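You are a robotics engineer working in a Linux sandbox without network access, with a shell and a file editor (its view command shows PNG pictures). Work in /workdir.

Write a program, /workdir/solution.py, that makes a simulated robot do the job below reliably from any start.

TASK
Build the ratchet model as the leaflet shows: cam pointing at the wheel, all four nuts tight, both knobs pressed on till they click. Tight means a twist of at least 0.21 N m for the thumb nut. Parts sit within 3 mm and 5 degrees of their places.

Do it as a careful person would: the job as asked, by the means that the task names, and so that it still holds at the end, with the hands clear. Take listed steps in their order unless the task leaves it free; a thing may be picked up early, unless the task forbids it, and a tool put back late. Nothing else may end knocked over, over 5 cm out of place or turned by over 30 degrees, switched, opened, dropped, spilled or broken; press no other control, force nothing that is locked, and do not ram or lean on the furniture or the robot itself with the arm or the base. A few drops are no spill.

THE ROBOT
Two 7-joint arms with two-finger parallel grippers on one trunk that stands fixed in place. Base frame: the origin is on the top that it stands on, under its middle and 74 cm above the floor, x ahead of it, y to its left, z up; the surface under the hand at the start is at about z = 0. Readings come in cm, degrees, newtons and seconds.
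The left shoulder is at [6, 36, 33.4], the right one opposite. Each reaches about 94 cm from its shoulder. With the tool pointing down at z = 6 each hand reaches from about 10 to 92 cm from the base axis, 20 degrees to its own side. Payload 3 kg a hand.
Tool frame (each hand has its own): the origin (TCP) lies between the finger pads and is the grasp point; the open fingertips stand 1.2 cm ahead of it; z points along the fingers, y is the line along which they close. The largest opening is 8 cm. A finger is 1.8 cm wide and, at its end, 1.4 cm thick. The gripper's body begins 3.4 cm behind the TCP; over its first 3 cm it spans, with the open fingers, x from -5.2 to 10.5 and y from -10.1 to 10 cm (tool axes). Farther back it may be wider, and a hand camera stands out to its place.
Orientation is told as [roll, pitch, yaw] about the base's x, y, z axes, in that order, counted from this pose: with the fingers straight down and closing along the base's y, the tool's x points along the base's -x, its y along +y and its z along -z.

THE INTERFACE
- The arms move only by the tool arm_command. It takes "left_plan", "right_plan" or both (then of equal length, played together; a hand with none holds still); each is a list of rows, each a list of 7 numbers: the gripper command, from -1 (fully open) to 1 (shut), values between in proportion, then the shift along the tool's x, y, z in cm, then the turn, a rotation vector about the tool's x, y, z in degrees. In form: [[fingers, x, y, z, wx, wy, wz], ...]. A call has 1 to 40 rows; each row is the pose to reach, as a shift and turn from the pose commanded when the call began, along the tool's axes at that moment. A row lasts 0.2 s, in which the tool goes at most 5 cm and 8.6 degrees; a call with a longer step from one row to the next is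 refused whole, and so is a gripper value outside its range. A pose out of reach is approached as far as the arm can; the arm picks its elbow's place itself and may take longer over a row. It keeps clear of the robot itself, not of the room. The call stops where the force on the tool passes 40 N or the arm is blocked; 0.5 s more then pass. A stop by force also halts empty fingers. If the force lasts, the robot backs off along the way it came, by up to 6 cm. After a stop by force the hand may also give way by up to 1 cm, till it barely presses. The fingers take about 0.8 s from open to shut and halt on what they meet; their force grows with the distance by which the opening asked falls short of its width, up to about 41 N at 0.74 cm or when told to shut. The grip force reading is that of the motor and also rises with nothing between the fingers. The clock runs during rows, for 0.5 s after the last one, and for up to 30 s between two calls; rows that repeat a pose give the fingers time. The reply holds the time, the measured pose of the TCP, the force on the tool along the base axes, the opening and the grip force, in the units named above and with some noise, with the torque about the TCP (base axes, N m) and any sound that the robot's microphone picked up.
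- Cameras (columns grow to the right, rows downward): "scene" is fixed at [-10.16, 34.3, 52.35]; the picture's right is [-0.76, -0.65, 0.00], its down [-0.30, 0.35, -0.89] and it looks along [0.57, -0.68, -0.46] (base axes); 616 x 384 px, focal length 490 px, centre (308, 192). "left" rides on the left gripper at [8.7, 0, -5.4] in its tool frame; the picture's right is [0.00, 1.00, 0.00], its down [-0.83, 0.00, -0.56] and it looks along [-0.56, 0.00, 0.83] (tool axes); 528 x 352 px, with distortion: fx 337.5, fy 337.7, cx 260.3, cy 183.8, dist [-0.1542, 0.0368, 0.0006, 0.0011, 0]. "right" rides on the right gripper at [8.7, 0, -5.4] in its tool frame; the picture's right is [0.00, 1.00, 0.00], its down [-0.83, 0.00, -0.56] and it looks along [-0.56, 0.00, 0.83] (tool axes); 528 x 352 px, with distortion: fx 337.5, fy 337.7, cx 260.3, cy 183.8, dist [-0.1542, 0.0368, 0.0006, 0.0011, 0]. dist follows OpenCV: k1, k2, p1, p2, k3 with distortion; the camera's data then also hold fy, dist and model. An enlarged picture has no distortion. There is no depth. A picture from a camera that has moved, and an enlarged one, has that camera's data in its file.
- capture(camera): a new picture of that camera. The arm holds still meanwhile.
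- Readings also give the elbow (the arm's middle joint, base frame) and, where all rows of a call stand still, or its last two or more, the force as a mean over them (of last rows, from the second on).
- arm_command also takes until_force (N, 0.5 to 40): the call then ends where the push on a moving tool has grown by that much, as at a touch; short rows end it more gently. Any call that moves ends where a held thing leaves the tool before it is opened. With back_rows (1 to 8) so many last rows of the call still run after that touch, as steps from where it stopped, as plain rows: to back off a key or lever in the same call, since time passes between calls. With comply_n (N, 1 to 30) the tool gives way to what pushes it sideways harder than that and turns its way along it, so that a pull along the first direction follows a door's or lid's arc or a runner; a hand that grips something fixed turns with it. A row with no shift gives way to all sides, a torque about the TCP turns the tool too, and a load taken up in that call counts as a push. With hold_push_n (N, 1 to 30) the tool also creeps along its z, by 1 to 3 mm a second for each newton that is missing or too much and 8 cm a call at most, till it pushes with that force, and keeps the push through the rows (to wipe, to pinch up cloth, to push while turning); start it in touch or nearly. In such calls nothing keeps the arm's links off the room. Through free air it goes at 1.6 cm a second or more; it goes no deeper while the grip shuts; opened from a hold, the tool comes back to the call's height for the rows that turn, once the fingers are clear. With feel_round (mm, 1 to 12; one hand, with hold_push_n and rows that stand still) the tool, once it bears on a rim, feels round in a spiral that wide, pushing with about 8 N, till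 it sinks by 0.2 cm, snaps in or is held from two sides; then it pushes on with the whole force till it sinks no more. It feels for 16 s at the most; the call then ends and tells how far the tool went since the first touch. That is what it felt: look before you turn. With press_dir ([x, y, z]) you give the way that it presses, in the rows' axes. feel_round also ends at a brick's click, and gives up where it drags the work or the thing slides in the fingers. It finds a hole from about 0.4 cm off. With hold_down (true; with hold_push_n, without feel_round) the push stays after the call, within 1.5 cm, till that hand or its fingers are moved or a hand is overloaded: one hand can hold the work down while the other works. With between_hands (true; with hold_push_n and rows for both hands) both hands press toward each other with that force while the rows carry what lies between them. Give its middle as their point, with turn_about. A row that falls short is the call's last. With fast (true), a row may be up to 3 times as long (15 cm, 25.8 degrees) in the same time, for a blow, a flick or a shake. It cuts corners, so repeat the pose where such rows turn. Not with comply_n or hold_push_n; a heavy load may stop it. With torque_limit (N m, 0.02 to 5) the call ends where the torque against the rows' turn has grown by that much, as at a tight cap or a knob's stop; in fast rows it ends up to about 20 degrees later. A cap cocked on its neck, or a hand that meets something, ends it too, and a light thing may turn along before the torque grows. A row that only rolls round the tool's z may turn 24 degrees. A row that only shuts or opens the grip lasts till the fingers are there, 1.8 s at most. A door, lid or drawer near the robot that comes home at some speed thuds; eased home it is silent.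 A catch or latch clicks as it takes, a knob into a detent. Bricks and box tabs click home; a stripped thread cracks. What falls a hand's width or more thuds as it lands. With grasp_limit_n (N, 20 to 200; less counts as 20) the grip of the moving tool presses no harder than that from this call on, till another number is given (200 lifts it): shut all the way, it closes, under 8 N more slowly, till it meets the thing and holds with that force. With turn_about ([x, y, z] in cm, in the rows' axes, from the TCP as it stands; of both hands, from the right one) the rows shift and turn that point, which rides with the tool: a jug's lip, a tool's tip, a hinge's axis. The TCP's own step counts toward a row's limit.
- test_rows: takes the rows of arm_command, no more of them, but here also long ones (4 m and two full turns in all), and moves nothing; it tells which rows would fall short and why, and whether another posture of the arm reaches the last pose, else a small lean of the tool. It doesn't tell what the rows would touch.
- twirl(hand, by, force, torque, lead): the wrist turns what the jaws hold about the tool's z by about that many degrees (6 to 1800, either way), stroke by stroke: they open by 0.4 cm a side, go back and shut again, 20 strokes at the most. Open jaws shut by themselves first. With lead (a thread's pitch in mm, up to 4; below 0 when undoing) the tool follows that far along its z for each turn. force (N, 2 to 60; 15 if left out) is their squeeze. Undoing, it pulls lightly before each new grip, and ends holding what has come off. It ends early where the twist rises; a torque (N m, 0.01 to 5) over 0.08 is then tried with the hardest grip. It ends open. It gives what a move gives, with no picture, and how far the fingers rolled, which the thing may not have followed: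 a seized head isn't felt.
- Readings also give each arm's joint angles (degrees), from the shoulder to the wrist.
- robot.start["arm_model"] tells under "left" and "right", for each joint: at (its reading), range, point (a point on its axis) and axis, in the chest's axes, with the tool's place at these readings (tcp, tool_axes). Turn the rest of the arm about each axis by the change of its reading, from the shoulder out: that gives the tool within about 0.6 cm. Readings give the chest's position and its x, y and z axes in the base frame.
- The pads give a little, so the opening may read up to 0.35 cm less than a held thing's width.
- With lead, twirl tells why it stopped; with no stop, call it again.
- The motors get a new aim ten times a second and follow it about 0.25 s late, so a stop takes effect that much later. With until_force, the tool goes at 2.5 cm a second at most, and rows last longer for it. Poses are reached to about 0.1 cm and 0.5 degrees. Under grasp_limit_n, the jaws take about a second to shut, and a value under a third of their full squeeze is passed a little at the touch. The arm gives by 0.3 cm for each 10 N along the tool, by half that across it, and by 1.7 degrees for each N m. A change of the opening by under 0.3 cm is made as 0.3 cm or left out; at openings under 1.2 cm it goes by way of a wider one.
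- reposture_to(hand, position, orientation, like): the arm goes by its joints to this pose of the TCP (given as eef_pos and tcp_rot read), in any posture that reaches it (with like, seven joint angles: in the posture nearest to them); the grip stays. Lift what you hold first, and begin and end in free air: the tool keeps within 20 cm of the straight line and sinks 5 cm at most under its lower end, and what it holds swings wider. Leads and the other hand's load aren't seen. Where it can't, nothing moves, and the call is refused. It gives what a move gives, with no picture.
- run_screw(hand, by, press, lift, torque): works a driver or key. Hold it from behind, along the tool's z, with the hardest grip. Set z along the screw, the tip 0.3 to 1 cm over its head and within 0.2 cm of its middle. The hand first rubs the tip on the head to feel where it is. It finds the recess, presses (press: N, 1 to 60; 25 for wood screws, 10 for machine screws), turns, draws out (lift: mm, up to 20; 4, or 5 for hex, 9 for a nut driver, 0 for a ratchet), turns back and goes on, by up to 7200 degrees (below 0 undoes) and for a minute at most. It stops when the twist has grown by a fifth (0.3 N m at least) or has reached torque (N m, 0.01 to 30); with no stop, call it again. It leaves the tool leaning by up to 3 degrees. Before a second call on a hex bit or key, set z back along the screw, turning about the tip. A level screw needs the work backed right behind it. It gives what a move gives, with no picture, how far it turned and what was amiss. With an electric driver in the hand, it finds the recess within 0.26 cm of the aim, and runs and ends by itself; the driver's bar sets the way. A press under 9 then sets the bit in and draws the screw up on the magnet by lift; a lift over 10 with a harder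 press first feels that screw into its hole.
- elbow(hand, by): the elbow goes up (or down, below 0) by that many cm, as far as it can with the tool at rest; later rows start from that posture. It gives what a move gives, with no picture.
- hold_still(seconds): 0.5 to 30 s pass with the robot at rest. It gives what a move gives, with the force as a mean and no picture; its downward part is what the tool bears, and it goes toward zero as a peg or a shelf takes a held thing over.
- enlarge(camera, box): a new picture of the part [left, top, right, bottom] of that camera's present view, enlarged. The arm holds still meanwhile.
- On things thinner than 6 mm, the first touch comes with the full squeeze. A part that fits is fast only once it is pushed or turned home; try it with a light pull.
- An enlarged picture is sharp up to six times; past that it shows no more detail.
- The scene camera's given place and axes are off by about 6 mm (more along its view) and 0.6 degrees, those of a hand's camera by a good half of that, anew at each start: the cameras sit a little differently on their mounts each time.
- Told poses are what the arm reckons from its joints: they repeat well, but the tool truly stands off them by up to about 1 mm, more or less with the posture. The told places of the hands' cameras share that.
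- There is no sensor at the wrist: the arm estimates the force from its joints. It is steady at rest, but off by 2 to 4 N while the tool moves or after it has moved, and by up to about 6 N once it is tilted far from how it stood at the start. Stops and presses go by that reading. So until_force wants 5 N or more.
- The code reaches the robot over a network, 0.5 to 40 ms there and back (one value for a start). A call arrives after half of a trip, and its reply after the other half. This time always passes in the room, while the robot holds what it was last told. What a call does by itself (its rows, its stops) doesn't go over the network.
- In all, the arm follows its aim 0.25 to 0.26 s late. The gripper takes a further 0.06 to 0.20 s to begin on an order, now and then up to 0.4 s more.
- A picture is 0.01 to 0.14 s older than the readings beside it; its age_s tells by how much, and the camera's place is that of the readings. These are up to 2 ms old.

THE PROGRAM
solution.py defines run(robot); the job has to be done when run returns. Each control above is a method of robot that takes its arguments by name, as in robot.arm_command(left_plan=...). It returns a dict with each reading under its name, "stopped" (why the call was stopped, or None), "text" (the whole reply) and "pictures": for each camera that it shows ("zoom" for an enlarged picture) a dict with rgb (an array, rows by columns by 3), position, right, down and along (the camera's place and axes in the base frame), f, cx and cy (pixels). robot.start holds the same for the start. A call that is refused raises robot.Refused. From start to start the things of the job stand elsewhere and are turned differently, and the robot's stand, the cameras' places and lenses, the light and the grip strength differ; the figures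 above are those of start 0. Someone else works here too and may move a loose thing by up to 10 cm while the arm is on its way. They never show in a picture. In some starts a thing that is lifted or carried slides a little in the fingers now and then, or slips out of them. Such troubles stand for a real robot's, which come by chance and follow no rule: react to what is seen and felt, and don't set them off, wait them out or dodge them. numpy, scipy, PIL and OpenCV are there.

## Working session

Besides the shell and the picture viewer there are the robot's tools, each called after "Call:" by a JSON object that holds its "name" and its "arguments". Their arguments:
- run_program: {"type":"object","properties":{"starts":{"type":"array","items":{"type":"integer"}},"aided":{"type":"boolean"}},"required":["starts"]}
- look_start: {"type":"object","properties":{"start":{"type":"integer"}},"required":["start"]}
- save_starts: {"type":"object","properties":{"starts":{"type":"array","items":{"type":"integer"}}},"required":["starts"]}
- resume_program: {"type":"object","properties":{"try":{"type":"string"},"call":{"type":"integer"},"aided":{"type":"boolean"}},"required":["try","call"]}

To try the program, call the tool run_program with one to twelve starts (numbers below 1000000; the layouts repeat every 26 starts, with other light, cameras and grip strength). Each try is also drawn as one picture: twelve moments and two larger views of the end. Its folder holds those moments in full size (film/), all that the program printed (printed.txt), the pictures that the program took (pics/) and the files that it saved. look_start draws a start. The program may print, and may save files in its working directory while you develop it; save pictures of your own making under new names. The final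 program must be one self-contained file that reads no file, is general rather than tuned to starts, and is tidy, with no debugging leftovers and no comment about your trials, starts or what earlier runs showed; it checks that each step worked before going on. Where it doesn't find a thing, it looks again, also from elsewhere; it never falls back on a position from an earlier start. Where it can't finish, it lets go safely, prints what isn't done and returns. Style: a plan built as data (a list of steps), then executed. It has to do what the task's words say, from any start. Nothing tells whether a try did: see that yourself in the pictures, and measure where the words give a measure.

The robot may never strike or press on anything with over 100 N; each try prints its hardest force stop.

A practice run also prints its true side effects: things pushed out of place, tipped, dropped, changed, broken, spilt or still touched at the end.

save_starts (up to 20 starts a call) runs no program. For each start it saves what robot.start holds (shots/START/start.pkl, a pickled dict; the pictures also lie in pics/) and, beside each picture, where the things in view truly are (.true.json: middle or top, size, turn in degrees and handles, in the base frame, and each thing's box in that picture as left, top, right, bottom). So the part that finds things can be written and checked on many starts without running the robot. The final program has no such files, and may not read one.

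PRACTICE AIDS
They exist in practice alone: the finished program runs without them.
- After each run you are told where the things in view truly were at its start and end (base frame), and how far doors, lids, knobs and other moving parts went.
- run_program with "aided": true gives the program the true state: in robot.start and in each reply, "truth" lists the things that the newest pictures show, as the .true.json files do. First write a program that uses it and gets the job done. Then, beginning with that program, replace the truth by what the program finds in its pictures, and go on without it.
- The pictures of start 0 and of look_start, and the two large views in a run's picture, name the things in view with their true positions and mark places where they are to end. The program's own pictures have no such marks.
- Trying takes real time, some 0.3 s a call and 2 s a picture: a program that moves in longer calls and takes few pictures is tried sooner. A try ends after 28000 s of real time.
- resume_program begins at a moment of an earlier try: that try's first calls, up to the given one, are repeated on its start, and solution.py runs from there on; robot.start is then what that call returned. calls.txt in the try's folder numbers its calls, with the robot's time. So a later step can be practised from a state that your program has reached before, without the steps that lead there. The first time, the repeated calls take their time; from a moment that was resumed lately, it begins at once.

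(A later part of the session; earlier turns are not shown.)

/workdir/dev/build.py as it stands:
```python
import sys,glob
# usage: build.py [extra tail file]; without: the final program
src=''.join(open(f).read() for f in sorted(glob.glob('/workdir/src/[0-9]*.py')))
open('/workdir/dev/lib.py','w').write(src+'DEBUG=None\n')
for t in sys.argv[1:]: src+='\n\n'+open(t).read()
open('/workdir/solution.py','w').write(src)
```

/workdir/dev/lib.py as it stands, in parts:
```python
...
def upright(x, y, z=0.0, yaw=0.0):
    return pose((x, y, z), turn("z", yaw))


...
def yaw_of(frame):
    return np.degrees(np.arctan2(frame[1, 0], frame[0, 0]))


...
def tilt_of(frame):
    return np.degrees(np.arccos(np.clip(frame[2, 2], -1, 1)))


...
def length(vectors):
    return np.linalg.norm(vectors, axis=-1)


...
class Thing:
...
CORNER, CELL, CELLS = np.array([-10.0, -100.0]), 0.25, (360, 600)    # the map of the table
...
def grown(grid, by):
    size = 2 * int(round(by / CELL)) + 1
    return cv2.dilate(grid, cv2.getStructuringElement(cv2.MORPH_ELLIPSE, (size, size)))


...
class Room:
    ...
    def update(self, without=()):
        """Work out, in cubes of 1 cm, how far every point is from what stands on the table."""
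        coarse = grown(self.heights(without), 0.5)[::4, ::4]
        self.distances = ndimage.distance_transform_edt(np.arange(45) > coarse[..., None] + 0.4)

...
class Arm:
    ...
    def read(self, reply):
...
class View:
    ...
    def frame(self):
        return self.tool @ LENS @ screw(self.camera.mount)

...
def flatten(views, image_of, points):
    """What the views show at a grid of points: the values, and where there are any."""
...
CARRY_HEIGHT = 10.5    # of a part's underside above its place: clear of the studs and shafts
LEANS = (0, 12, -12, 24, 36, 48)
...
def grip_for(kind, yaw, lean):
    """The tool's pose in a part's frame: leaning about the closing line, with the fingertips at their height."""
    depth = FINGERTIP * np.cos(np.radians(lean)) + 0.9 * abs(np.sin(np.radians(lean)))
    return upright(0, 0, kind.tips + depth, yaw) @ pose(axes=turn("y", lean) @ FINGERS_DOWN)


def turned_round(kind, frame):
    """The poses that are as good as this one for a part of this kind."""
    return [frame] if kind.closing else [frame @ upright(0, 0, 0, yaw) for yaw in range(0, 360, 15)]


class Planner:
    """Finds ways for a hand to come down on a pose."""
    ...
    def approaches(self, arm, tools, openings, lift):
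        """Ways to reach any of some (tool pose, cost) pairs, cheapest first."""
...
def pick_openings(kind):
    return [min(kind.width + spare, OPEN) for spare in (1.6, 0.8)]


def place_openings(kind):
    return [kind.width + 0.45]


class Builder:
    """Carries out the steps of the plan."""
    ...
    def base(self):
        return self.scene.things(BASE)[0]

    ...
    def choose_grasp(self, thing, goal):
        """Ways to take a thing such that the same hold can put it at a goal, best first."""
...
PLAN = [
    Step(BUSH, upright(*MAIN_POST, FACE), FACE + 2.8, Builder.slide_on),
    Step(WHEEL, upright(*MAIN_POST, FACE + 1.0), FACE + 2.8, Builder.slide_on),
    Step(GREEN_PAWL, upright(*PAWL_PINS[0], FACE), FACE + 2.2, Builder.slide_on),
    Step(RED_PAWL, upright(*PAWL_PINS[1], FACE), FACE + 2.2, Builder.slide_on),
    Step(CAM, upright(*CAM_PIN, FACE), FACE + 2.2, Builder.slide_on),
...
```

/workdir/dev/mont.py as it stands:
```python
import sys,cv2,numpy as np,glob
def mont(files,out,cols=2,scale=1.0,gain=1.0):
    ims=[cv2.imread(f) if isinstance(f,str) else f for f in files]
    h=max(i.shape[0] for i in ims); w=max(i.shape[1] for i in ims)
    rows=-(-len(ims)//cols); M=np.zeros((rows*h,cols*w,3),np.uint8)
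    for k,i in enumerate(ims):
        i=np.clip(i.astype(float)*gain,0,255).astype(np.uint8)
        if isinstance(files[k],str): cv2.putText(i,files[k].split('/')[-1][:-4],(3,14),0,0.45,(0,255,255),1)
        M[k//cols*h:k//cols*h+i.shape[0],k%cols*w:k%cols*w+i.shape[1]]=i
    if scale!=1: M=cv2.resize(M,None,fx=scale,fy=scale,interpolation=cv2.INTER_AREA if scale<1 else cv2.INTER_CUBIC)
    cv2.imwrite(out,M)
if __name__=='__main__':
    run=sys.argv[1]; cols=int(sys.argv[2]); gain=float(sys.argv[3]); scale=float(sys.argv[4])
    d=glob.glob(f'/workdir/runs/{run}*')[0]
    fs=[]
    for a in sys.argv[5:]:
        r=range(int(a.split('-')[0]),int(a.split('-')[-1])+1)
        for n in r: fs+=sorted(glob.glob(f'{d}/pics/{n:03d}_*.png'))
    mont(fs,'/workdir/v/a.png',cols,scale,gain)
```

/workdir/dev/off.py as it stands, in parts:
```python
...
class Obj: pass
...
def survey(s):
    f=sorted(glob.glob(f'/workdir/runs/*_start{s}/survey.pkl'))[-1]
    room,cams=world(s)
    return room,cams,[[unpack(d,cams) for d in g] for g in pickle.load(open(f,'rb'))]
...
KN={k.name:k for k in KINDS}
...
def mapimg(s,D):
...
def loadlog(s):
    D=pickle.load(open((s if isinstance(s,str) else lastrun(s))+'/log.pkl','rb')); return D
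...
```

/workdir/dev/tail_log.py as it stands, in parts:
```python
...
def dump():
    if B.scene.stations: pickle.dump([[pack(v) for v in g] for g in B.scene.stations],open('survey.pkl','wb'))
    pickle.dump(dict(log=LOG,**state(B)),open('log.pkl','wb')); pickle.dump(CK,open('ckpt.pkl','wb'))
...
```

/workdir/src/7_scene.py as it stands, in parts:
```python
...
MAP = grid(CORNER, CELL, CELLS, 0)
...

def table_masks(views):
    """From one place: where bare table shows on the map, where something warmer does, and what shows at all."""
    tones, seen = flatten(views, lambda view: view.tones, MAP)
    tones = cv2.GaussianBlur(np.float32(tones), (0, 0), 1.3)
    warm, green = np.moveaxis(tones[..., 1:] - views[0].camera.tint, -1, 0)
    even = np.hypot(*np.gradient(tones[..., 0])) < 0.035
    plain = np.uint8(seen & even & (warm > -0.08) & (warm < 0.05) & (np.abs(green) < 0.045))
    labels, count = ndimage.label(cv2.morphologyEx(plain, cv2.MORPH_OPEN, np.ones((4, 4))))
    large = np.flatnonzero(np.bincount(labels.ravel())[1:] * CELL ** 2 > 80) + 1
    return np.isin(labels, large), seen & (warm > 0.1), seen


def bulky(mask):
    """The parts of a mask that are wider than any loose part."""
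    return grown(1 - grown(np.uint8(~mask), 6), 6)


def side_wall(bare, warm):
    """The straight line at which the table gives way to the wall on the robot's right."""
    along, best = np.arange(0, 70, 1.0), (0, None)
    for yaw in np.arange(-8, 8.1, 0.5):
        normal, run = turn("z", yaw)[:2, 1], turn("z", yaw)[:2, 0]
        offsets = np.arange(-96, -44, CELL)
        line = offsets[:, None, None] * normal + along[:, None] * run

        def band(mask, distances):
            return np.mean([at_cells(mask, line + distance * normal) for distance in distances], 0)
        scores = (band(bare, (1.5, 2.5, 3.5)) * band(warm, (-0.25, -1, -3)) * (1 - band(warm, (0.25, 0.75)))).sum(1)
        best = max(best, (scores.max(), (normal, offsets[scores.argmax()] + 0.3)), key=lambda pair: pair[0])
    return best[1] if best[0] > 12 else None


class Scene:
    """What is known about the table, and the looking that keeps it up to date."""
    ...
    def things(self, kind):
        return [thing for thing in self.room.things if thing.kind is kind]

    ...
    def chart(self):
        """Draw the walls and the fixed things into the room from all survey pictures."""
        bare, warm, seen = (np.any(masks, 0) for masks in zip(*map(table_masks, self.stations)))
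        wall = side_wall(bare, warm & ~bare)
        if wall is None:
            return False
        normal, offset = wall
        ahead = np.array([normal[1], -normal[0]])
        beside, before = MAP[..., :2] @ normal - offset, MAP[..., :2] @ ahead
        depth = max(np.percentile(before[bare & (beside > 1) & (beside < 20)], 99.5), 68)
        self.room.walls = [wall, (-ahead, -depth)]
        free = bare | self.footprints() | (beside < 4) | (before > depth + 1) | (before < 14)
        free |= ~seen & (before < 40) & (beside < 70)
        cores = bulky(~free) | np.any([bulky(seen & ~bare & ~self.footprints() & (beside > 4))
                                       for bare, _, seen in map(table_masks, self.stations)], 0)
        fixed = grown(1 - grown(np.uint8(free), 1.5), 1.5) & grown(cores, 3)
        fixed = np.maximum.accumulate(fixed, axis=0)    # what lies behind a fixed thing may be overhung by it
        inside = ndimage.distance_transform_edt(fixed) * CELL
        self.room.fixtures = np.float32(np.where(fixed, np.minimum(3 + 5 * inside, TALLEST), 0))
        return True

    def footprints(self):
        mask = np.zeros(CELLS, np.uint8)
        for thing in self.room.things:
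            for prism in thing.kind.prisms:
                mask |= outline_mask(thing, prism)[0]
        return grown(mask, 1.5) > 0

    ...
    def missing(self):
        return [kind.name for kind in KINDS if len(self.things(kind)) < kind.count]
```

View /workdir/v/a.png

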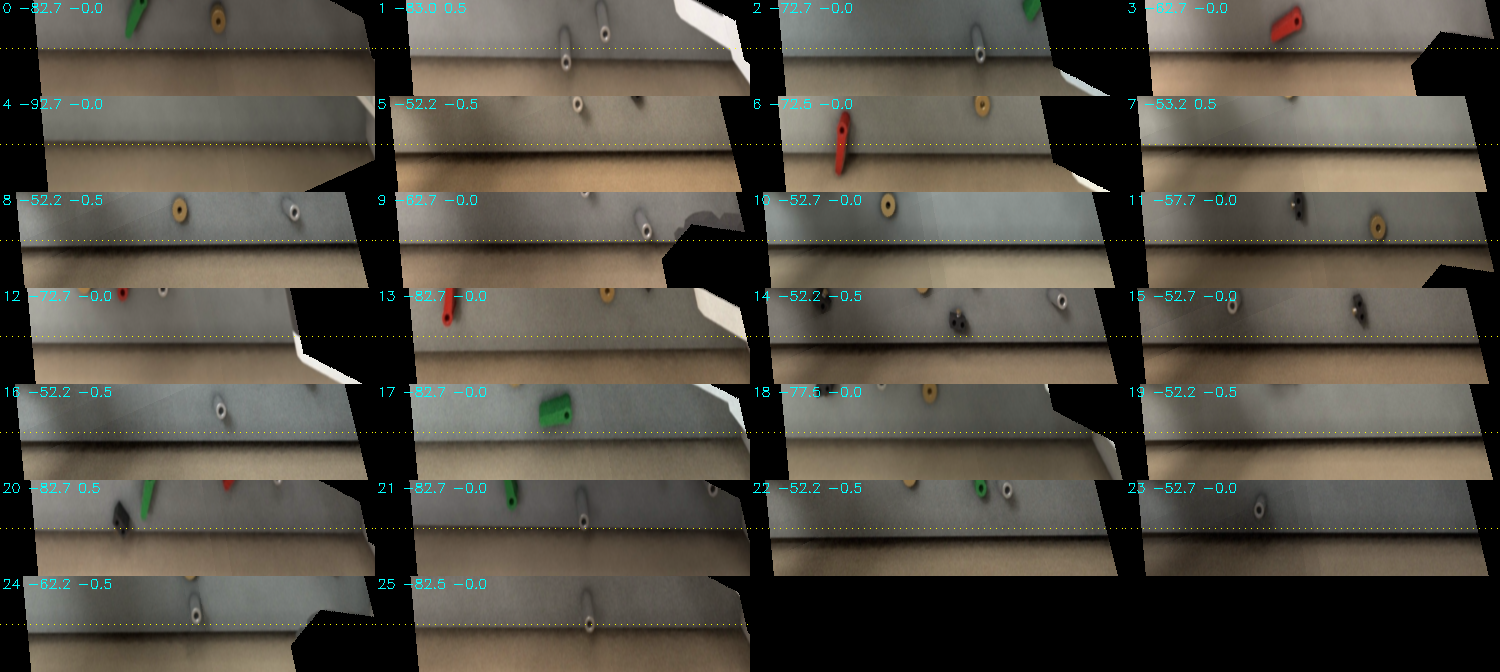

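```bash
cd /workdir && python3 - <<'EOF'
import re
p='src/7_scene.py'; s=open(p).read()
a=s.index('def table_masks'); b=s.index('def side_wall')
s=s[:a]+'''def table_masks(views):
    """From one place: where bare table shows on the map, where something warmer does, and what shows at all."""
    tones, seen = flatten(views, lambda view: view.tones, MAP)
    tones = cv2.GaussianBlur(np.float32(tones), (0, 0), 1.3)
    warm, green = np.moveaxis(tones[..., 1:] - views[0].camera.tint, -1, 0)
    even = seen & (length(np.hypot(*np.gradient(tones, axis=(0, 1))) * (1, 1.5, 1.5)) < 0.04) & (warm < 0.2)
    labels, count = ndimage.label(cv2.morphologyEx(np.uint8(even), cv2.MORPH_OPEN, np.ones((4, 4))))
    grey = ndimage.sum((np.abs(warm) < 0.05) & (np.abs(green) < 0.04), labels, np.arange(count) + 1) * CELL ** 2
    return np.isin(labels, np.flatnonzero(grey > 60) + 1), seen & (warm > 0.1), seen


def bulky(mask):
    """The parts of a mask that are wider than any loose part."""
    return cv2.morphologyEx(np.uint8(mask), cv2.MORPH_OPEN, np.ones((int(10 / CELL) + 1,) * 2))


'''+s[b:]
a=s.index('        free = bare |'); b=s.index('        inside = ndimage.distance')
s=s[:a]+'''        free = bare | self.footprints() | (beside < 2) | (before < 14) | (~seen & (before < 40) & (beside < 70))
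        fixed = ~free & (grown(bulky(~free), 1.5) > 0)
        fixed = cv2.morphologyEx(np.uint8(fixed & (before < depth)), cv2.MORPH_OPEN, np.ones((15, 15)))
        fixed = np.maximum.accumulate(fixed, axis=0)    # what lies behind a fixed thing may be overhung by it
'''+s[b:]
open(p,'w').write(s)
EOF
python3 dev/build.py; cat > dev/maps.py <<'EOF'
from off import *
def charted(s):
    D=loadlog(sorted(glob.glob(f'/workdir/runs/*_start{s}/survey.pkl'))[-1][:-11]); room,cams,G=survey(s)
    cams['right'].mount,cams['right'].tint,_=D['cams'][0]; sc=Scene(room); sc.stations=G
    room.things=[Thing(KN[n],f,su) for n,f,su,_ in D['things']]; sc.chart(); D['fixtures']=room.fixtures; D['walls']=room.walls
    return D
if __name__=='__main__':
    ss=[int(a) for a in sys.argv[1:]] or range(26); ims=[]
    for s in ss:
        D=charted(s); pickle.dump({k:v for k,v in D.items() if k!='log'},open(f'/workdir/v/map{s}.pkl','wb'))
        im=mapimg(s,D); j=int(600-(D['walls'][0][1]+100)*4); im=np.pad(im,((0,0),(0,20),(0,0)))[:330,j-420:j+12]; im=cv2.resize(im,None,fx=.66,fy=.66,interpolation=cv2.INTER_AREA)
        cv2.putText(im,'%d %.0f'%(s,-D['walls'][1][1]),(5,210),0,.5,(0,255,255),1); ims.append(im)
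    n=6; rows=[np.hstack(ims[i:i+n]+[ims[0]*0]*(n-len(ims[i:i+n]))) for i in range(0,len(ims),n)]
    cv2.imwrite('/workdir/v/a.png',np.vstack(rows))
EOF
cd dev; time python3 maps.py
```

```text
Traceback (most recent call last):
  File "/workdir/dev/maps.py", line 11, in <module>
    im=mapimg(s,D); j=int(600-(D['walls'][0][1]+100)*4); im=np.pad(im,((0,0),(0,20),(0,0)))[:330,j-420:j+12]; im=cv2.resize(im,None,fx=.66,fy=.66,interpolation=cv2.INTER_AREA)
                                                                                                                 ~~~~~~~~~~^^^^^^^^^^^^^^^^^^^^^^^^^^^^^^^^^^^^^^^^^^^^^^^^^^^^
cv2.error: OpenCV(4.12.0) /io/opencv/modules/imgproc/src/resize.cpp:4208: error: (-215:Assertion failed) !ssize.empty() in function 'resize'


real	0m7.459s
user	0m7.461s
sys	0m0.498s
```

View /workdir/v/a.png

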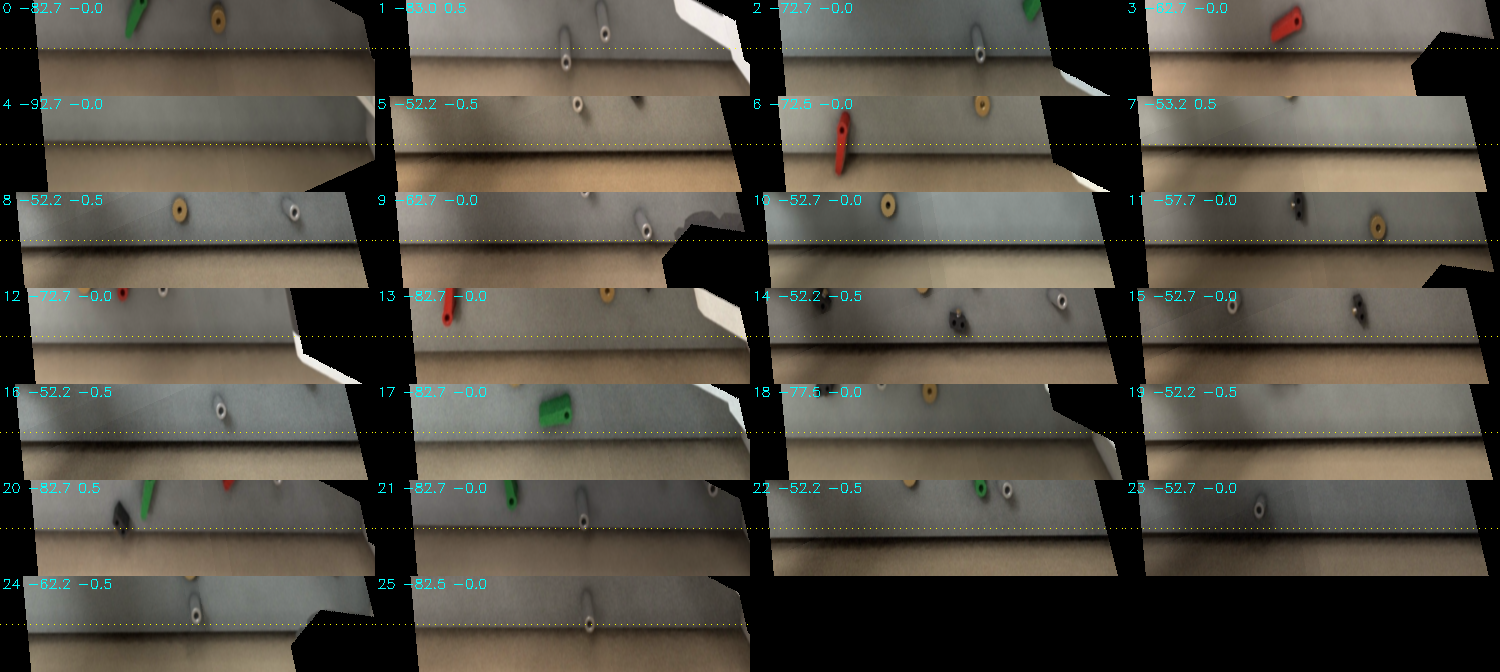

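```bash
cd /workdir/dev && sed -i 's/np.pad(im,((0,0),(0,20),(0,0)))\[:330,j-420:j+12\]/np.pad(im,((0,0),(100,20),(0,0)))[:330,j-320:j+112]/' maps.py && time python3 maps.py
```

```text
real	0m29.762s
user	0m30.062s
sys	0m1.086s
```

View /workdir/v/a.png

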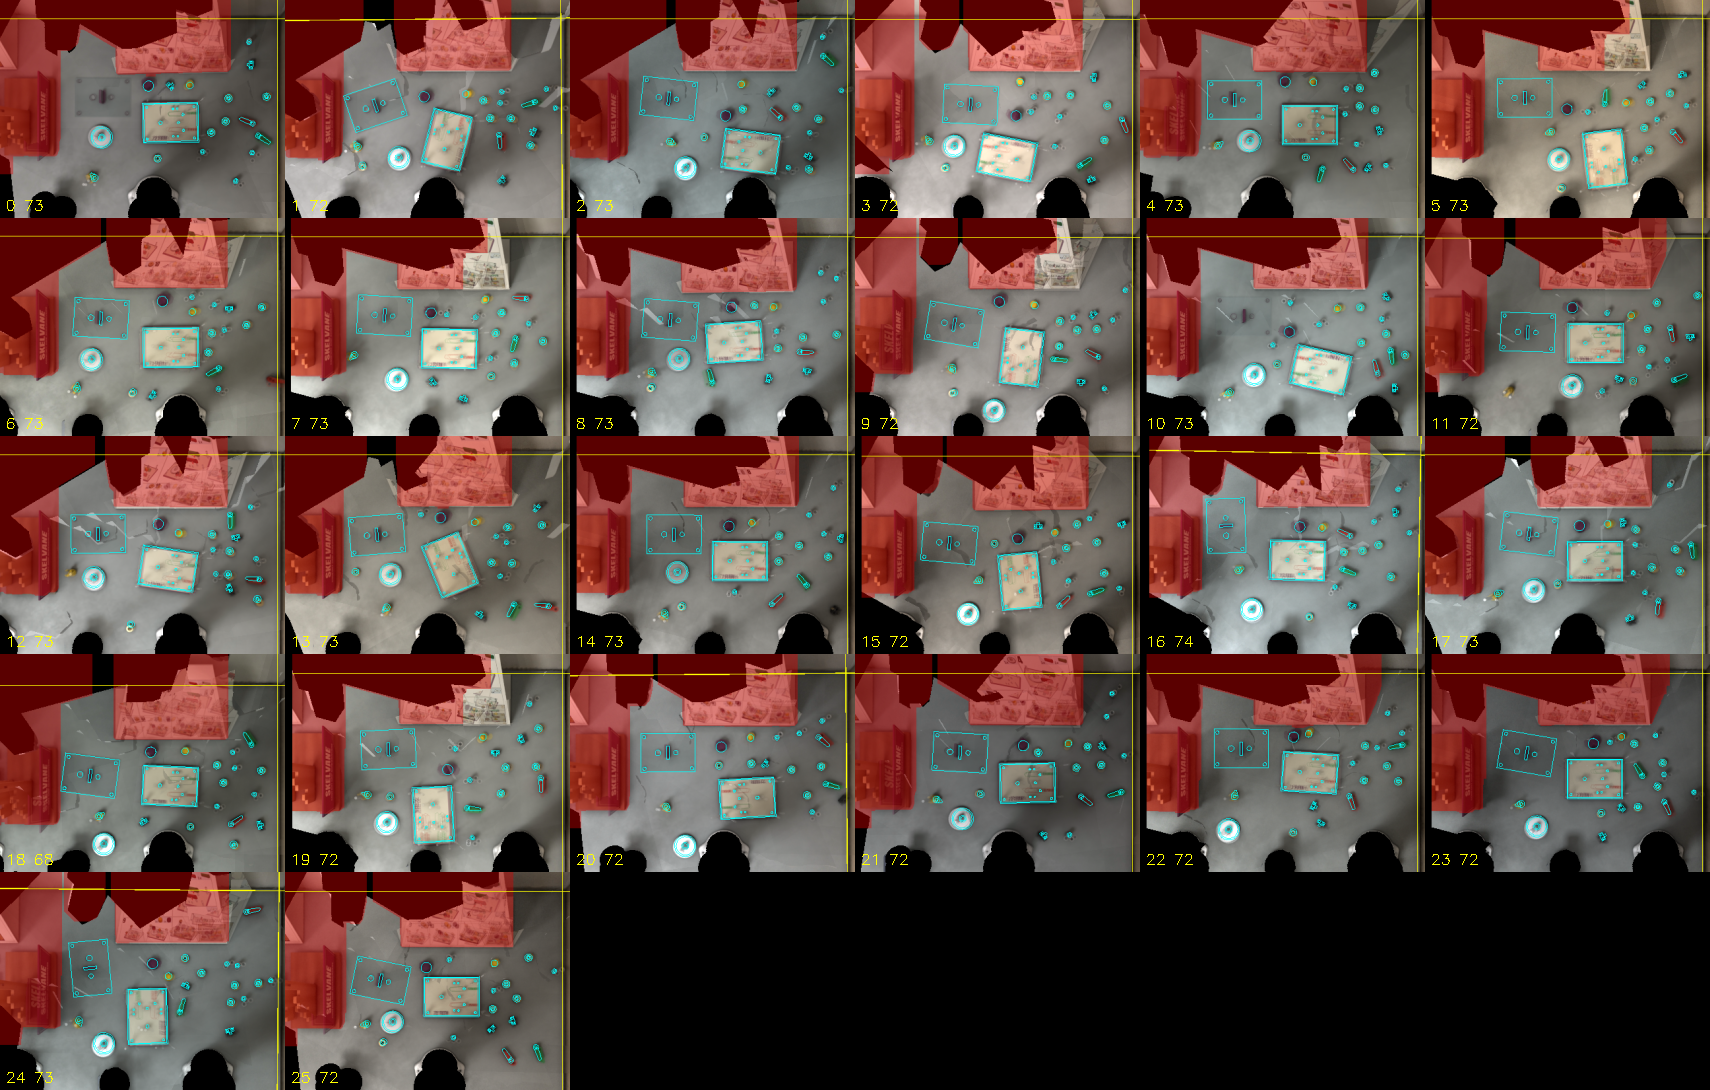

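```bash
cd /workdir/dev && cat > t.py <<'EOF'
from off import *
rows=[]
for s in (5,7,9,19):
    D=loadlog(s); room,cams,G=survey(s); cams['right'].mount,cams['right'].tint,_=D['cams'][0]; r=[]
    j=int((D['walls'][0][1]+100)*4)
    for g in G:
        a,seen=flatten(g,lambda v:v.smooth,MAP); im=np.clip(a*1.3,0,255)[...,::-1].astype('u1').copy(); b=table_masks(g)[0]; im[b]=im[b]*.6+np.array([0,70,0])
        r.append(im[230:,j-10:j+230][::-1,::-1])
    rows.append(np.hstack(r))
cv2.imwrite('/workdir/v/a.png',np.vstack([r[:,:240*min(x.shape[1]//240 for x in rows)] for r in rows]))
EOF
python3 t.py
```

```text
(no output)
```

View /workdir/v/a.png

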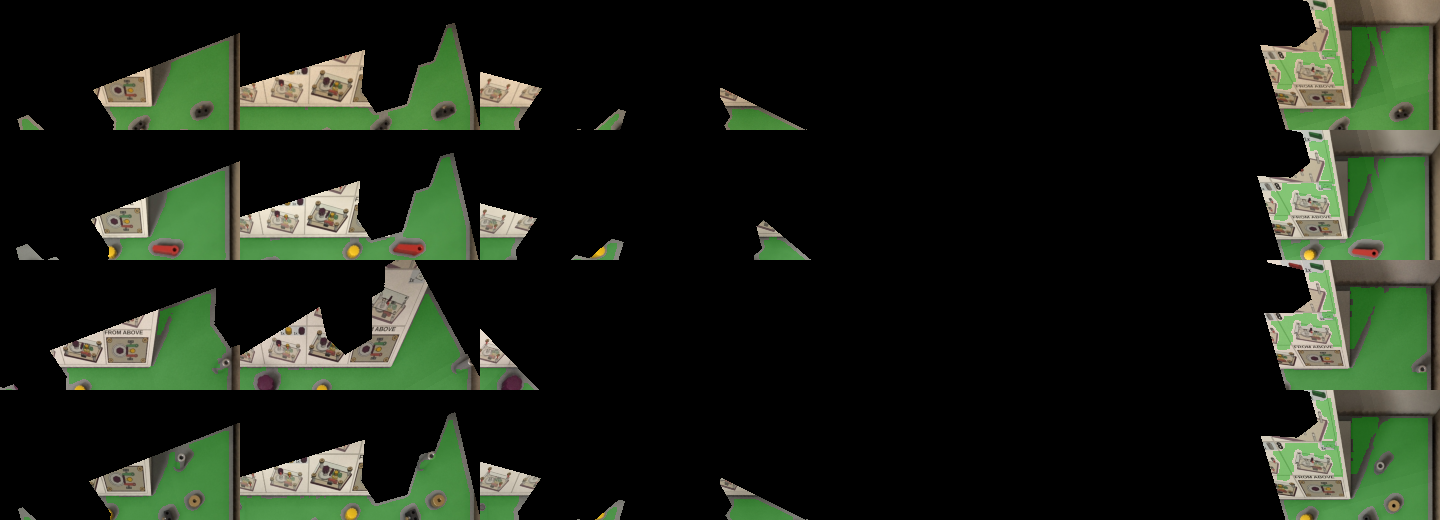

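```bash
cd /workdir && python3 - <<'EOF'
p='src/7_scene.py'; s=open(p).read()
s=s.replace('''    grey = ndimage.sum((np.abs(warm) < 0.05) & (np.abs(green) < 0.04), labels, np.arange(count) + 1) * CELL ** 2
    return np.isin(labels, np.flatnonzero(grey > 60) + 1), seen & (warm > 0.1), seen''','''    wide_and_grey = (grown(np.uint8(labels == 0), 3.5) == 0) & (np.abs(warm) < 0.05) & (np.abs(green) < 0.04)
    return np.isin(labels, labels[wide_and_grey]), seen & (warm > 0.1), seen''').replace("labels, count = ndimage.label(cv2.morphologyEx(np.uint8(even)","labels, _ = ndimage.label(cv2.morphologyEx(np.uint8(even)")
open(p,'w').write(s)
EOF
python3 dev/build.py; cd dev; python3 maps.py; cat > study.py <<'EOF'
from off import *
EXTRA={0:[('cover',42.5,-17,-90)],10:[('cover',42.5,13,-90)],6:[('red pawl',18.8,-69.0,82)],11:[('cam',14.9,14.8,-45)],12:[('cam',28.8,5.2,-55)],14:[('spring block',14.3,-47.6,143)],20:[('spring block',24.95,-80.9,-43)]}
def setup(s):
    c=pickle.load(open(f'/workdir/v/map{s}.pkl','rb'))
    r=Obj(); r.start=pickle.load(open(f'/workdir/shots/{s%26}/start.pkl','rb')); r.Refused=RuntimeError
    B=Builder(r); B.room.things=[Thing(KN[n],f,su) for n,f,su,_ in c['things']]; B.room.walls=c['walls']; B.room.fixtures=c['fixtures']
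    for n,x,y,a in EXTRA.get(s,[]):
        if n in B.scene.missing(): B.room.things.append(Thing(KN[n],upright(x,y,0,a)))
    for a in B.arms: a.joints=a.rest.copy()
    B.room.update(); return B
def study(s):
    B=setup(s); out=[]; t0=time.time()
    for i,step in enumerate(PLAN):
        th=[t for t in B.scene.things(step.kind) if t.seat is None]; goal=B.base.frame@step.seat
        t=th[0]; r=next(B.choose_grasp(t,goal),None)
        if r is None:
            pl=Planner(B.room,[t]); k=t.kind
            def can(fr,op,lift): return [a.side[0]+str(l) for a in B.arms for l in LEANS if any(next(pl.approaches(a,[(f@grip_for(k,y,l),0) for f in turned_round(k,fr)],op,lift),None) for y in (k.closing[::max(1,len(k.closing)//8)] or (0,)))]
            out.append('\n    !%d %s %s yaw %.0f take %s put %s'%(i,k.name,t.frame[:2,3].round(0),yaw_of(t.frame),''.join(can(t.frame,pick_openings(k),CARRY_HEIGHT)),''.join(can(goal,place_openings(k),CARRY_HEIGHT-goal[2,3]))))
        else:
            lean=180-tilt_of(r[1].tool)
            if lean>1 or r[0].side=='left': out.append('%s:%s%.0f'%(step.kind.name[:5].strip(),r[0].side[0],lean))
        t.seat=step.seat; t.frame=goal
    return '%d (%.0fs) '%(s,time.time()-t0)+' '.join(sorted(out,key=lambda o:o[0]=='\n'))
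if __name__=='__main__':
    from multiprocessing import Pool
    for l in Pool(2).imap(study,[int(a) for a in sys.argv[1:]] or range(26)): print(l,flush=True)
EOF
OMP_NUM_THREADS=1 OPENBLAS_NUM_THREADS=1 python3 study.py; python3 -c "
from off import *
print([(s,int((pickle.load(open(f'/workdir/v/map{s}.pkl','rb'))['fixtures'][272]>0).sum()/4)) for s in range(26)])"
```

```text
0 (11s) wheel:l0 red p:r12 cam:r12 space:r12 space:r12 thumb:r12 yello:r12 
    !0 bush [ 20. -37.] yaw -0 take  put r0r12r-12r24r36r48l0l12l-12l24l36l48 
    !2 green pawl [ 28. -75.] yaw 56 take  put r0r12r-12r24r36 
    !5 spring block [ 47. -42.] yaw 42 take  put r0 
    !6 spring block [ 55. -73.] yaw 177 take  put  
    !10 spacer [ 64. -72.] yaw 8 take  put r0r12r-12r24r36r48l0l12l-12l24l36l48 
    !15 thumb nut [ 43. -79.] yaw 7 take  put r0r12r-12r24r36r48l0l12l-12l24l36l48 
    !17 purple knob [ 47. -34.] yaw 2 take  put r0r12r-12r24r36r48l0l12l-12l24l36l48
1 (14s) bush:r36 wheel:l12 red p:r12 cam:l12 sprin:r36 sprin:r12 cover:r12 thumb:r48 purpl:l12 
    !7 spacer [ 46. -77.] yaw 11 take  put r0r12r-12r24r36r48l0l12l-12l24l36l48 
    !9 spacer [ 45. -60.] yaw -5 take r0r12r-12r24r36r48 put  
    !10 spacer [ 39. -80.] yaw -18 take  put r48l48 
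    !14 thumb nut [ 35. -63.] yaw -2 take r0r12r-12r24r36r48 put 
2 (18s) bush:l36 wheel:l24 cam:l12 space:r48 space:r36 cover:r36 thumb:r48 thumb:r12 yello:r36 purpl:l24 
    !2 green pawl [ 59. -63.] yaw 48 take  put  
    !3 red pawl [ 35. -47.] yaw -134 take r12r-12r24r36r48 put r-12l12l-12l24 
    !5 spring block [ 45. -44.] yaw 135 take r12r-12r24r36r48 put  
    !6 spring block [ 21. -58.] yaw 62 take r12r24 put r36r48l0l12 
    !9 spacer [ 46. -70.] yaw -24 take  put r12r-12r24r36r48l24l36l48 
    !10 spacer [ 66. -63.] yaw -13 take  put  
    !15 thumb nut [ 35. -62.] yaw 0 take r0r12r-12r24r36r48 put 
3 (8s) bush:r12 cam:r12 space:r12 space:l0 space:l0 space:r48 thumb:r12 thumb:r48 yello:r12 
    !2 green pawl [ 17. -43.] yaw 123 take  put r24r36l12l-12 
    !3 red pawl [ 35. -59.] yaw 22 take  put r12r-12r24r36l0l12l-12l24l36 
    !6 spring block [ 12. -47.] yaw 111 take  put r0r36r48l0l12l-12l36l48
4 (6s) bush:r12 wheel:r12 green:r24 red p:r12 cam:r12 space:r12 thumb:r12 thumb:r12 yello:r12 
    !17 purple knob [ 49. -43.] yaw 1 take  put r0r12r-12r24r36r48l36l48
5 (17s) green:r12 cam:l0 sprin:l12 space:l0 thumb:r48 thumb:l12 
    !0 bush [9. 0.] yaw 1 take  put r0r12r-12r24r36r48l0l12l-12l24l36l48 
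    !3 red pawl [ 30. -42.] yaw 39 take r24l24 put r12r-12r36l12l-12l24l36 
    !5 spring block [ 51. -45.] yaw 100 take  put l12l-12 
    !7 spacer [ 20. -27.] yaw 1 take l36 put r48 
    !8 spacer [ 40. -47.] yaw 3 take  put r-12r24l-12l24
6 (10s) bush:r12 green:r24 space:r24 space:r48 space:r36 thumb:r12 
    !3 red pawl [ 19. -69.] yaw 82 take  put r12r-12l0l12l-12l24l36 
    !4 cam [15.  3.] yaw 174 take  put r12r-12r24r36r48l0l12l-12l24l36 
    !5 spring block [ 46. -54.] yaw -91 take r0r12r-12r24r36 put r36l0l12l-12 
    !6 spring block [ 13. -25.] yaw -33 take  put l0l-12 
    !15 thumb nut [ 46. -67.] yaw 1 take  put r0r12r-12r24r36r48l0l12l-12l24l36l48
7 (6s) bush:l12 green:l0 red p:r12 cam:r48 space:l0 space:r12 thumb:r12 thumb:l0 yello:r12 
    !5 spring block [ 11. -15.] yaw 72 take  put r0r12r36l0l12l-12l36 
    !6 spring block [18. -4.] yaw -136 take  put r0r12r-12r36r48l0l12l-12l36l48
8 (11s) bush:r12 red p:l0 sprin:r36 thumb:l0 
    !2 green pawl [18. -2.] yaw -165 take  put r0r12r24r36l0l12l-12l24l36 
    !5 spring block [ 22. -37.] yaw -100 take  put r0r12l0l12l-12 
    !8 spacer [ 59. -43.] yaw 24 take  put r0r12r-12r24r36r48l0l12l-12l24l36l48 
    !9 spacer [ 57. -49.] yaw 5 take  put r0r12r-12r24r36r48l0l12l-12l24l36l48 
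    !13 thumb nut [ 36. -49.] yaw 1 take  put r0r12r-12r24r36r48l0l12l-12l24l36l48 
    !15 thumb nut [ 47. -17.] yaw 6 take  put r0r12r-12r24r36r48l0l12l-12l24l36l48
9 (19s) cam:l0 space:r48 space:r12 thumb:r36 thumb:l0 
    !0 bush [14.  5.] yaw 1 take  put r0r12r-12r24r36r48l0l12l-12l24l36l48 
    !1 wheel [  7. -10.] yaw 4 take  put r12r-12r24r36r48l0l12l-12l24l36l48 
    !2 green pawl [ 26. -33.] yaw 84 take l24 put r36l0l12l-12l24l36 
    !3 red pawl [ 27. -50.] yaw -118 take r-12r48 put r-12r24r36l0l12l-12l24l36 
    !5 spring block [ 43. -48.] yaw 134 take r0r12r-12r24 put l0l12l-12 
    !6 spring block [ 18. -43.] yaw -92 take  put r0r-12r36r48l0l12l-12l36l48 
    !9 spacer [ 15. -52.] yaw 2 take  put r0r12r-12r24r36r48l0l12l-12l24l36l48 
    !10 spacer [ 53. -60.] yaw -4 take  put r0r12r-12r24r36r48l0l12l-12l24l36l48
10 (12s) bush:l0 wheel:r12 cam:r12 space:r12 space:r48 thumb:r48 
    !2 green pawl [ 30. -43.] yaw 8 take  put r12r-12r24r36l0l12l-12 
    !3 red pawl [ 21. -38.] yaw -165 take r48l48 put r12r-12r24r36l0l12l-12l24l36 
    !5 spring block [ 15. -44.] yaw -3 take  put r0r12l0l12l-12l36 
    !6 spring block [ 50. -41.] yaw -147 take  put r0r36r48l0l12l-12l36l48 
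    !14 thumb nut [ 28. -48.] yaw 4 take  put r0r12r-12r24r36r48l0l12l-12l24l36l48
11 (10s) wheel:l0 space:r12 space:l12 space:l12 thumb:l0 thumb:l0 
    !0 bush [ 18. -31.] yaw -0 take  put r0r12r-12r24r36r48l0l12l-12l24l36l48 
    !2 green pawl [ 18. -47.] yaw 112 take  put r0r12r-12r24r36l0l12l-12l24 
    !3 red pawl [ 38. -45.] yaw 11 take  put r0r12r-12r24r36l0l12l-12l24 
    !5 spring block [ 35. -53.] yaw -85 take  put r0l0l12l-12 
    !6 spring block [ 19. -26.] yaw -111 take  put r0r12r-12l0l12l-12 
    !15 thumb nut [ 50. -56.] yaw 0 take  put r0r12r-12r24r36r48l0l12l-12l24l36l48
12 (8s) bush:r12 green:r36 cam:r12 space:r36 space:r12 space:r12 cover:l0 thumb:r36 thumb:r12 thumb:r12 
    !3 red pawl [ 26. -66.] yaw -95 take  put l36 
    !5 spring block [ 42. -57.] yaw -80 take r0r12r-12r24r36 put r36l0l12l-12 
    !6 spring block [ 22. -54.] yaw -157 take r24 put l-12
13 (7s) bush:r36 wheel:l0 green:r12 cam:l0 space:r12 space:r12 space:r48 thumb:r12 thumb:r48 purpl:r12 
    !3 red pawl [ 16. -77.] yaw -96 take  put r12r-12r24r36 
    !5 spring block [ 12. -51.] yaw 54 take r48 put r12l0l12l-12l36l48 
    !6 spring block [ 52. -73.] yaw 136 take r24 put r0r12r36r48
14 (6s) green:l12 space:r12 space:l0 thumb:r12 
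    !3 red pawl [ 16. -24.] yaw 134 take  put r12r-12r24r36l0l12l-12l24l36 
    !5 spring block [ 41. -50.] yaw 171 take  put r0l0l12l-12 
    !6 spring block [ 14. -48.] yaw 143 take  put r0r12r-12r36l0l12l-12l36l48 
    !7 spacer [ 60. -47.] yaw -11 take  put r0r12r-12r24r36r48l0l12l-12l24l36l48
15 (9s) bush:l0 space:l0 space:r12 space:r36 thumb:r12 thumb:r12 thumb:r12 
    !2 green pawl [ 20. -37.] yaw 109 take  put r0r12r-12r24r36l0l12l-12l24l36 
    !3 red pawl [ 16. -25.] yaw 133 take  put r0r12r-12r24r36l0l12l-12l24 
    !5 spring block [ 47. -49.] yaw -72 take  put r0r36r48l0l12l-12l36l48 
    !6 spring block [ 45. -17.] yaw 89 take r0r36 put r0r12l0l12l-12l36l48 
    !7 spacer [ 22. -48.] yaw -3 take  put r0r12r-12r24r36r48l0l12l-12l24l36l48
16 (8s) bush:r12 green:l0 space:l0 thumb:r12 
    !6 spring block [ 16. -27.] yaw -112 take  put r0r12r-12r36r48l0l12l-12l36l48 
    !8 spacer [ 43. -49.] yaw -3 take  put r0r12r-12r24r36r48l0l12l-12l24l36l48 
    !9 spacer [ 60. -44.] yaw -11 take  put r0r12r-12r24r36r48l0l12l-12l24l36l48
17 (7s) bush:l0 wheel:l0 red p:r24 cam:r12 space:r12 space:r12 thumb:r12 
    !2 green pawl [ 39. -78.] yaw 9 take  put r12r-12r24r36 
    !5 spring block [ 47. -52.] yaw 5 take  put r0 
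    !6 spring block [ 11. -55.] yaw 107 take  put  
    !10 spacer [ 61. -70.] yaw 2 take  put r0r12r-12r24r36r48l0l12l-12l24l36l48
18 (12s) wheel:r12 cam:l0 space:r12 space:r12 space:r12 thumb:r12 yello:r36 
    !0 bush [ 14. -45.] yaw 3 take  put r12r-12r24r36r48l0l12l-12l24l36l48 
    !2 green pawl [ 46. -68.] yaw -148 take  put r0r12r-12r24r36l12l-12l24l36 
    !3 red pawl [ 15. -60.] yaw 124 take r12r24 put r12r-12 
    !5 spring block [ 16. -27.] yaw 122 take  put r0l12l-12 
    !6 spring block [ 15. -71.] yaw 12 take  put l-12 
    !14 thumb nut [ 36. -71.] yaw -0 take  put r12r-12r24r36r48l0l12l-12l24l36l48 
    !17 purple knob [ 43. -29.] yaw -6 take  put r0r12r-12r24r36r48l0l12l-12l24l36l48
19 (15s) cam:r12 space:l24 space:l0 cover:l36 thumb:l0 thumb:r12 yello:r12 
    !2 green pawl [ 22. -16.] yaw 84 take r24r36l0l12l-12 put r36l36 
    !3 red pawl [ 33. -44.] yaw 2 take  put  
    !5 spring block [ 48. -37.] yaw -160 take  put r0l0 
    !6 spring block [ 43. -27.] yaw -90 take r0r12r24r36r48l0l12l-12l24l36l48 put  
    !8 spacer [ 61. -40.] yaw 21 take  put  
    !13 thumb nut [ 37. -31.] yaw -3 take r0r12r-12r24r36r48l0l12l-12l24l36l48 put 
20 (11s) bush:r12 wheel:r48 cam:l0 space:r12 space:r12 space:r12 cover:r24 yello:r12 
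    !2 green pawl [ 31. -75.] yaw 74 take r-12r48 put  
    !3 red pawl [ 48. -72.] yaw 50 take  put r12r-12r24r36l0l12l-12l24 
    !5 spring block [ 38. -51.] yaw -37 take r0r12r-12r24r36 put  
    !6 spring block [ 25. -81.] yaw -43 take  put r36r48 
    !7 spacer [ 48. -56.] yaw 2 take r-12r36r48 put  
    !12 thumb nut [ 36. -61.] yaw 12 take r0r12r-12r24r36r48 put 
21 (8s) bush:l0 wheel:l0 red p:r12 space:r12 space:r36 thumb:r12 
    !2 green pawl [ 28. -79.] yaw -73 take  put r12r-12r24r36 
    !5 spring block [ 11. -49.] yaw 43 take  put r0r36 
    !6 spring block [ 45. -71.] yaw -153 take r0r-12r24r36r48 put  
    !8 spacer [ 41. -80.] yaw 5 take  put r12r-12r24r36r48 
    !10 spacer [ 65. -75.] yaw 1 take  put r0r12r-12r24r36r48l0l12l-12l24l36l48
22 (13s) red p:l0 sprin:l0 sprin:l0 thumb:l0 thumb:r12 thumb:r48 
    !0 bush [12. -6.] yaw 1 take  put r0r12r-12r24r36r48l0l12l-12l24l36l48 
    !2 green pawl [ 45. -47.] yaw -77 take  put r0r12r-12r24r36l0l12l-12l24l36 
    !8 spacer [ 57. -41.] yaw 0 take  put r0r12r-12r24r36r48l0l12l-12l24l36l48 
    !9 spacer [ 50. -47.] yaw 10 take  put r0r12r-12r24r36r48l0l12l-12l24l36l48 
    !16 yellow knob [ 50. -11.] yaw 1 take  put r0r12r-12r24r36r48l0l12l-12l24l36l48 
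    !17 purple knob [48. -6.] yaw -3 take  put r0r12r-12r24r36r48l0l12l-12l24l36l48
23 (7s) bush:l0 green:l0 red p:l12 space:r12 thumb:l0 thumb:l12 yello:r12 
    !5 spring block [ 22. -22.] yaw -143 take l48 put r0r12l0l12l-12 
    !6 spring block [ 11. -15.] yaw 26 take  put r0r12r-12r36r48l0l12l-12l36l48 
    !7 spacer [ 27. -49.] yaw 4 take  put r0r12r-12r24r36r48l0l12l-12l24l36l48
24 (8s) wheel:r48 green:l0 sprin:l0 space:r24 thumb:r12 thumb:r12 
    !3 red pawl [ 65. -50.] yaw 102 take  put r12r-12r24r36l0l12l-12l24l36 
    !5 spring block [ 20. -44.] yaw -75 take  put r0r36r48l0l12l-12l36l48 
    !10 spacer [ 39. -60.] yaw -24 take  put r-12r24r36r48l0l-12l24l36l48
25 (9s) bush:l0 red p:r24 space:r12 thumb:r12 thumb:r12 
    !2 green pawl [ 14. -72.] yaw 20 take  put r12r-12r24r36 
    !5 spring block [ 21. -56.] yaw -47 take r12r-12r36r48 put r0 
    !6 spring block [ 24. -64.] yaw -165 take r0r12r-12r24r36r48 put  
    !9 spacer [ 17. -41.] yaw 2 take  put r12r-12r24r36r48l0l12l-12l24l36l48 
    !10 spacer [ 42. -79.] yaw -3 take  put r0r12r-12r24r36r48l0l12l-12l24l36l48
[(0, 94), (1, 93), (2, 83), (3, 73), (4, 104), (5, 64), (6, 82), (7, 65), (8, 64), (9, 74), (10, 64), (11, 70), (12, 82), (13, 93), (14, 64), (15, 65), (16, 69), (17, 93), (18, 88), (19, 63), (20, 94), (21, 94), (22, 65), (23, 66), (24, 73), (25, 93)]
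```

```bash
cd /workdir && cat dev/probe_lib.py | head -40; grep -l -i "fall short\|would" runs/*/printed.txt | tail -5; grep -h -i "row [0-9]* " runs/*/printed.txt | cut -c1-330 | sort | uniq | awk 'NR%40==1' | head -8
```

```text
import time, json, pickle
import numpy as np, cv2
from scipy.spatial.transform import Rotation as Rot
R0=np.diag([-1.,1.,-1.])
def rot(rpy): return Rot.from_euler('xyz',rpy,degrees=True).as_matrix()@R0
def down(yaw,pitch=0): return Rot.from_euler('ZY',[yaw,pitch],degrees=True).as_matrix()@R0
class Hand:
    def __init__(s,robot,name):
        s.robot=robot; s.name=name; s.read(robot.start); s.p=s.mp.copy(); s.R=s.mR.copy(); s.g=-1.
    def read(s,r):
        s.last=r
        s.mp=np.array(r[s.name+'_eef_pos'],float); s.mR=rot(r[s.name+'_tcp_rot'])
    def rows(s,p,R,g,step=4.,turn=8.):
        d=s.R.T@(np.array(p,float)-s.p); w=Rot.from_matrix(s.R.T@R).as_rotvec(degrees=True)
        n=max(1,int(np.ceil(max(np.linalg.norm(d)/step,np.linalg.norm(w)/turn))))
        return [[float(g)]+[float(x) for x in np.r_[d,w]*(i+1)/n] for i in range(n)]
    def move(s,p,R=None,g=None,step=4.,turn=8.,hold=1,**kw):
        R=s.R if R is None else R; g=s.g if g is None else g
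        rows=s.rows(p,R,g,step,turn); rows+= [rows[-1]]*hold
        t=time.time()
        r=s.robot.arm_command(**{s.name+'_plan':rows},**kw)
        s.read(r); s.p=np.array(p,float); s.R=R; s.g=g
        e=s.mp-s.p; a=Rot.from_matrix(s.mR@R.T).as_rotvec(degrees=True)
        print('move',np.round(p,2),'err',e.round(2),a.round(2),'F',r[s.name+'_ft_force'],'w',r[s.name+'_grip_width'],'stop',r['stopped'],'t',r['clock'],'real %.1f'%(time.time()-t),list(r['pictures']),r[s.name+'_joint angles'])
        if r['stopped']: s.p=s.mp.copy(); s.R=s.mR.copy()
        return r
def project(pic,P):
    d=np.array(P,float)-pic['position']; x=d@pic['right']/(d@pic['along']); y=d@pic['down']/(d@pic['along'])
    if 'dist' in pic:
        k1,k2,p1,p2,k3=pic['dist']; r2=x*x+y*y; f=1+k1*r2+k2*r2*r2
        x,y=x*f+2*p1*x*y+p2*(r2+2*x*x), y*f+p1*(r2+2*y*y)+2*p2*x*y
    return np.array([pic['cx']+pic['f']*x, pic['cy']+pic.get('fy',pic['f'])*y])
def zoom_at(robot,name,pic,P,k):
    u,v=project(pic,P); w,h=528/k/2,352/k/2
    u=min(max(u,w),528-w); v=min(max(v,h),352-h)
    return robot.enlarge(camera=name,box=[int(u-w),int(v-h),int(u+w),int(v+h)])
CAMP=np.array([8.7,0,-5.4]); CAMA=np.array([-0.563,0,0.826])
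def view_pose(P,dist,yaw,tilt):
    R=down(yaw,34.3-tilt)
    return np.array(P,float)-R@(CAMP+CAMA*dist),R
runs/006_start7/printed.txt
runs/014_start7/printed.txt
   down [0.08 0.05 0.06] [-0.8  2.   3.5] stopped in row 13 (right hand): the force on the tool changed by as much as was asked; the commanded pose now lies on the row's line, as far along as the tool got
```

```bash
cd /workdir && cut -c1-420 runs/014_start7/printed.txt | head -12; ls runs | tr '\n' ' ' | cut -c1-600
```

```text
/workdir/runs/014_start7 True ['stopped', 'text', 'clock', 'left_eef_pos', 'left_tcp_rot', 'left_ft_force', 'left_mean force', 'left_torque', 'left_grip_width', 'left_finger_force', 'left_joint angles', 'left_elbow', 'right_eef_pos', 'right_tcp_rot', 'right_ft_force', 'right_mean force', 'right_torque', 'right_grip_width', 'right_finger_force', 'right_joint angles', 'right_elbow', "right joints allow a turn about the
right hand would fall short: row 1, 2, 3, 4, 5, 6, 7, 8, 9, 10 (row 1: the arm would meet the robot's body; short by 0.4 cm and 0.0 degrees; no clear posture reaches the last pose from here; it does with the tool turned by [-22.0, 20.0, -4.0] degrees about the base axes)
clock: 80.5
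left_eef_pos: [16.47, 75.09, 56.38]
left_tcp_rot: [0.0, 0.2, 29.9]
left_ft_force: [-0.5, 0.9, -1.2]
left_torque: [-0.15, 0.03, 0.01]
left_grip_width: 8.0
left_finger_force: 0.1
left_joint angles: [-73.7, -24.9, -0.9, 109.9, -0.5, 95.2, -44.6]
left_elbow: [4.22, 30.5, 65.5]
right_eef_pos: [19.95, -26.08, 11.41]
002_start1 004_start0 005_start0 006_start7 007_start7 008_start7 009_start7 010_start18 010_start2 010_start7 011_start0 011_start5 012_start0 012_start2 012_start5 013_start7 014_start7 015_start0 016_start0 017_start7 018_start7 019_start7 020_start7 021_start7 022_start7 023_start7 024_start7 025_start7 026_start7 027_start7 028_start7 029_start7 030_start7 031_start7 032_start7 033_start7 034_start7 035_start7 036_start7 037_start7 038_start7 039_start0 039_start1 039_start10 039_start11 039_start2 039_start3 039_start4 039_start5 039_start6 039_start7 039_start8 039_start9 040_start12 04
```

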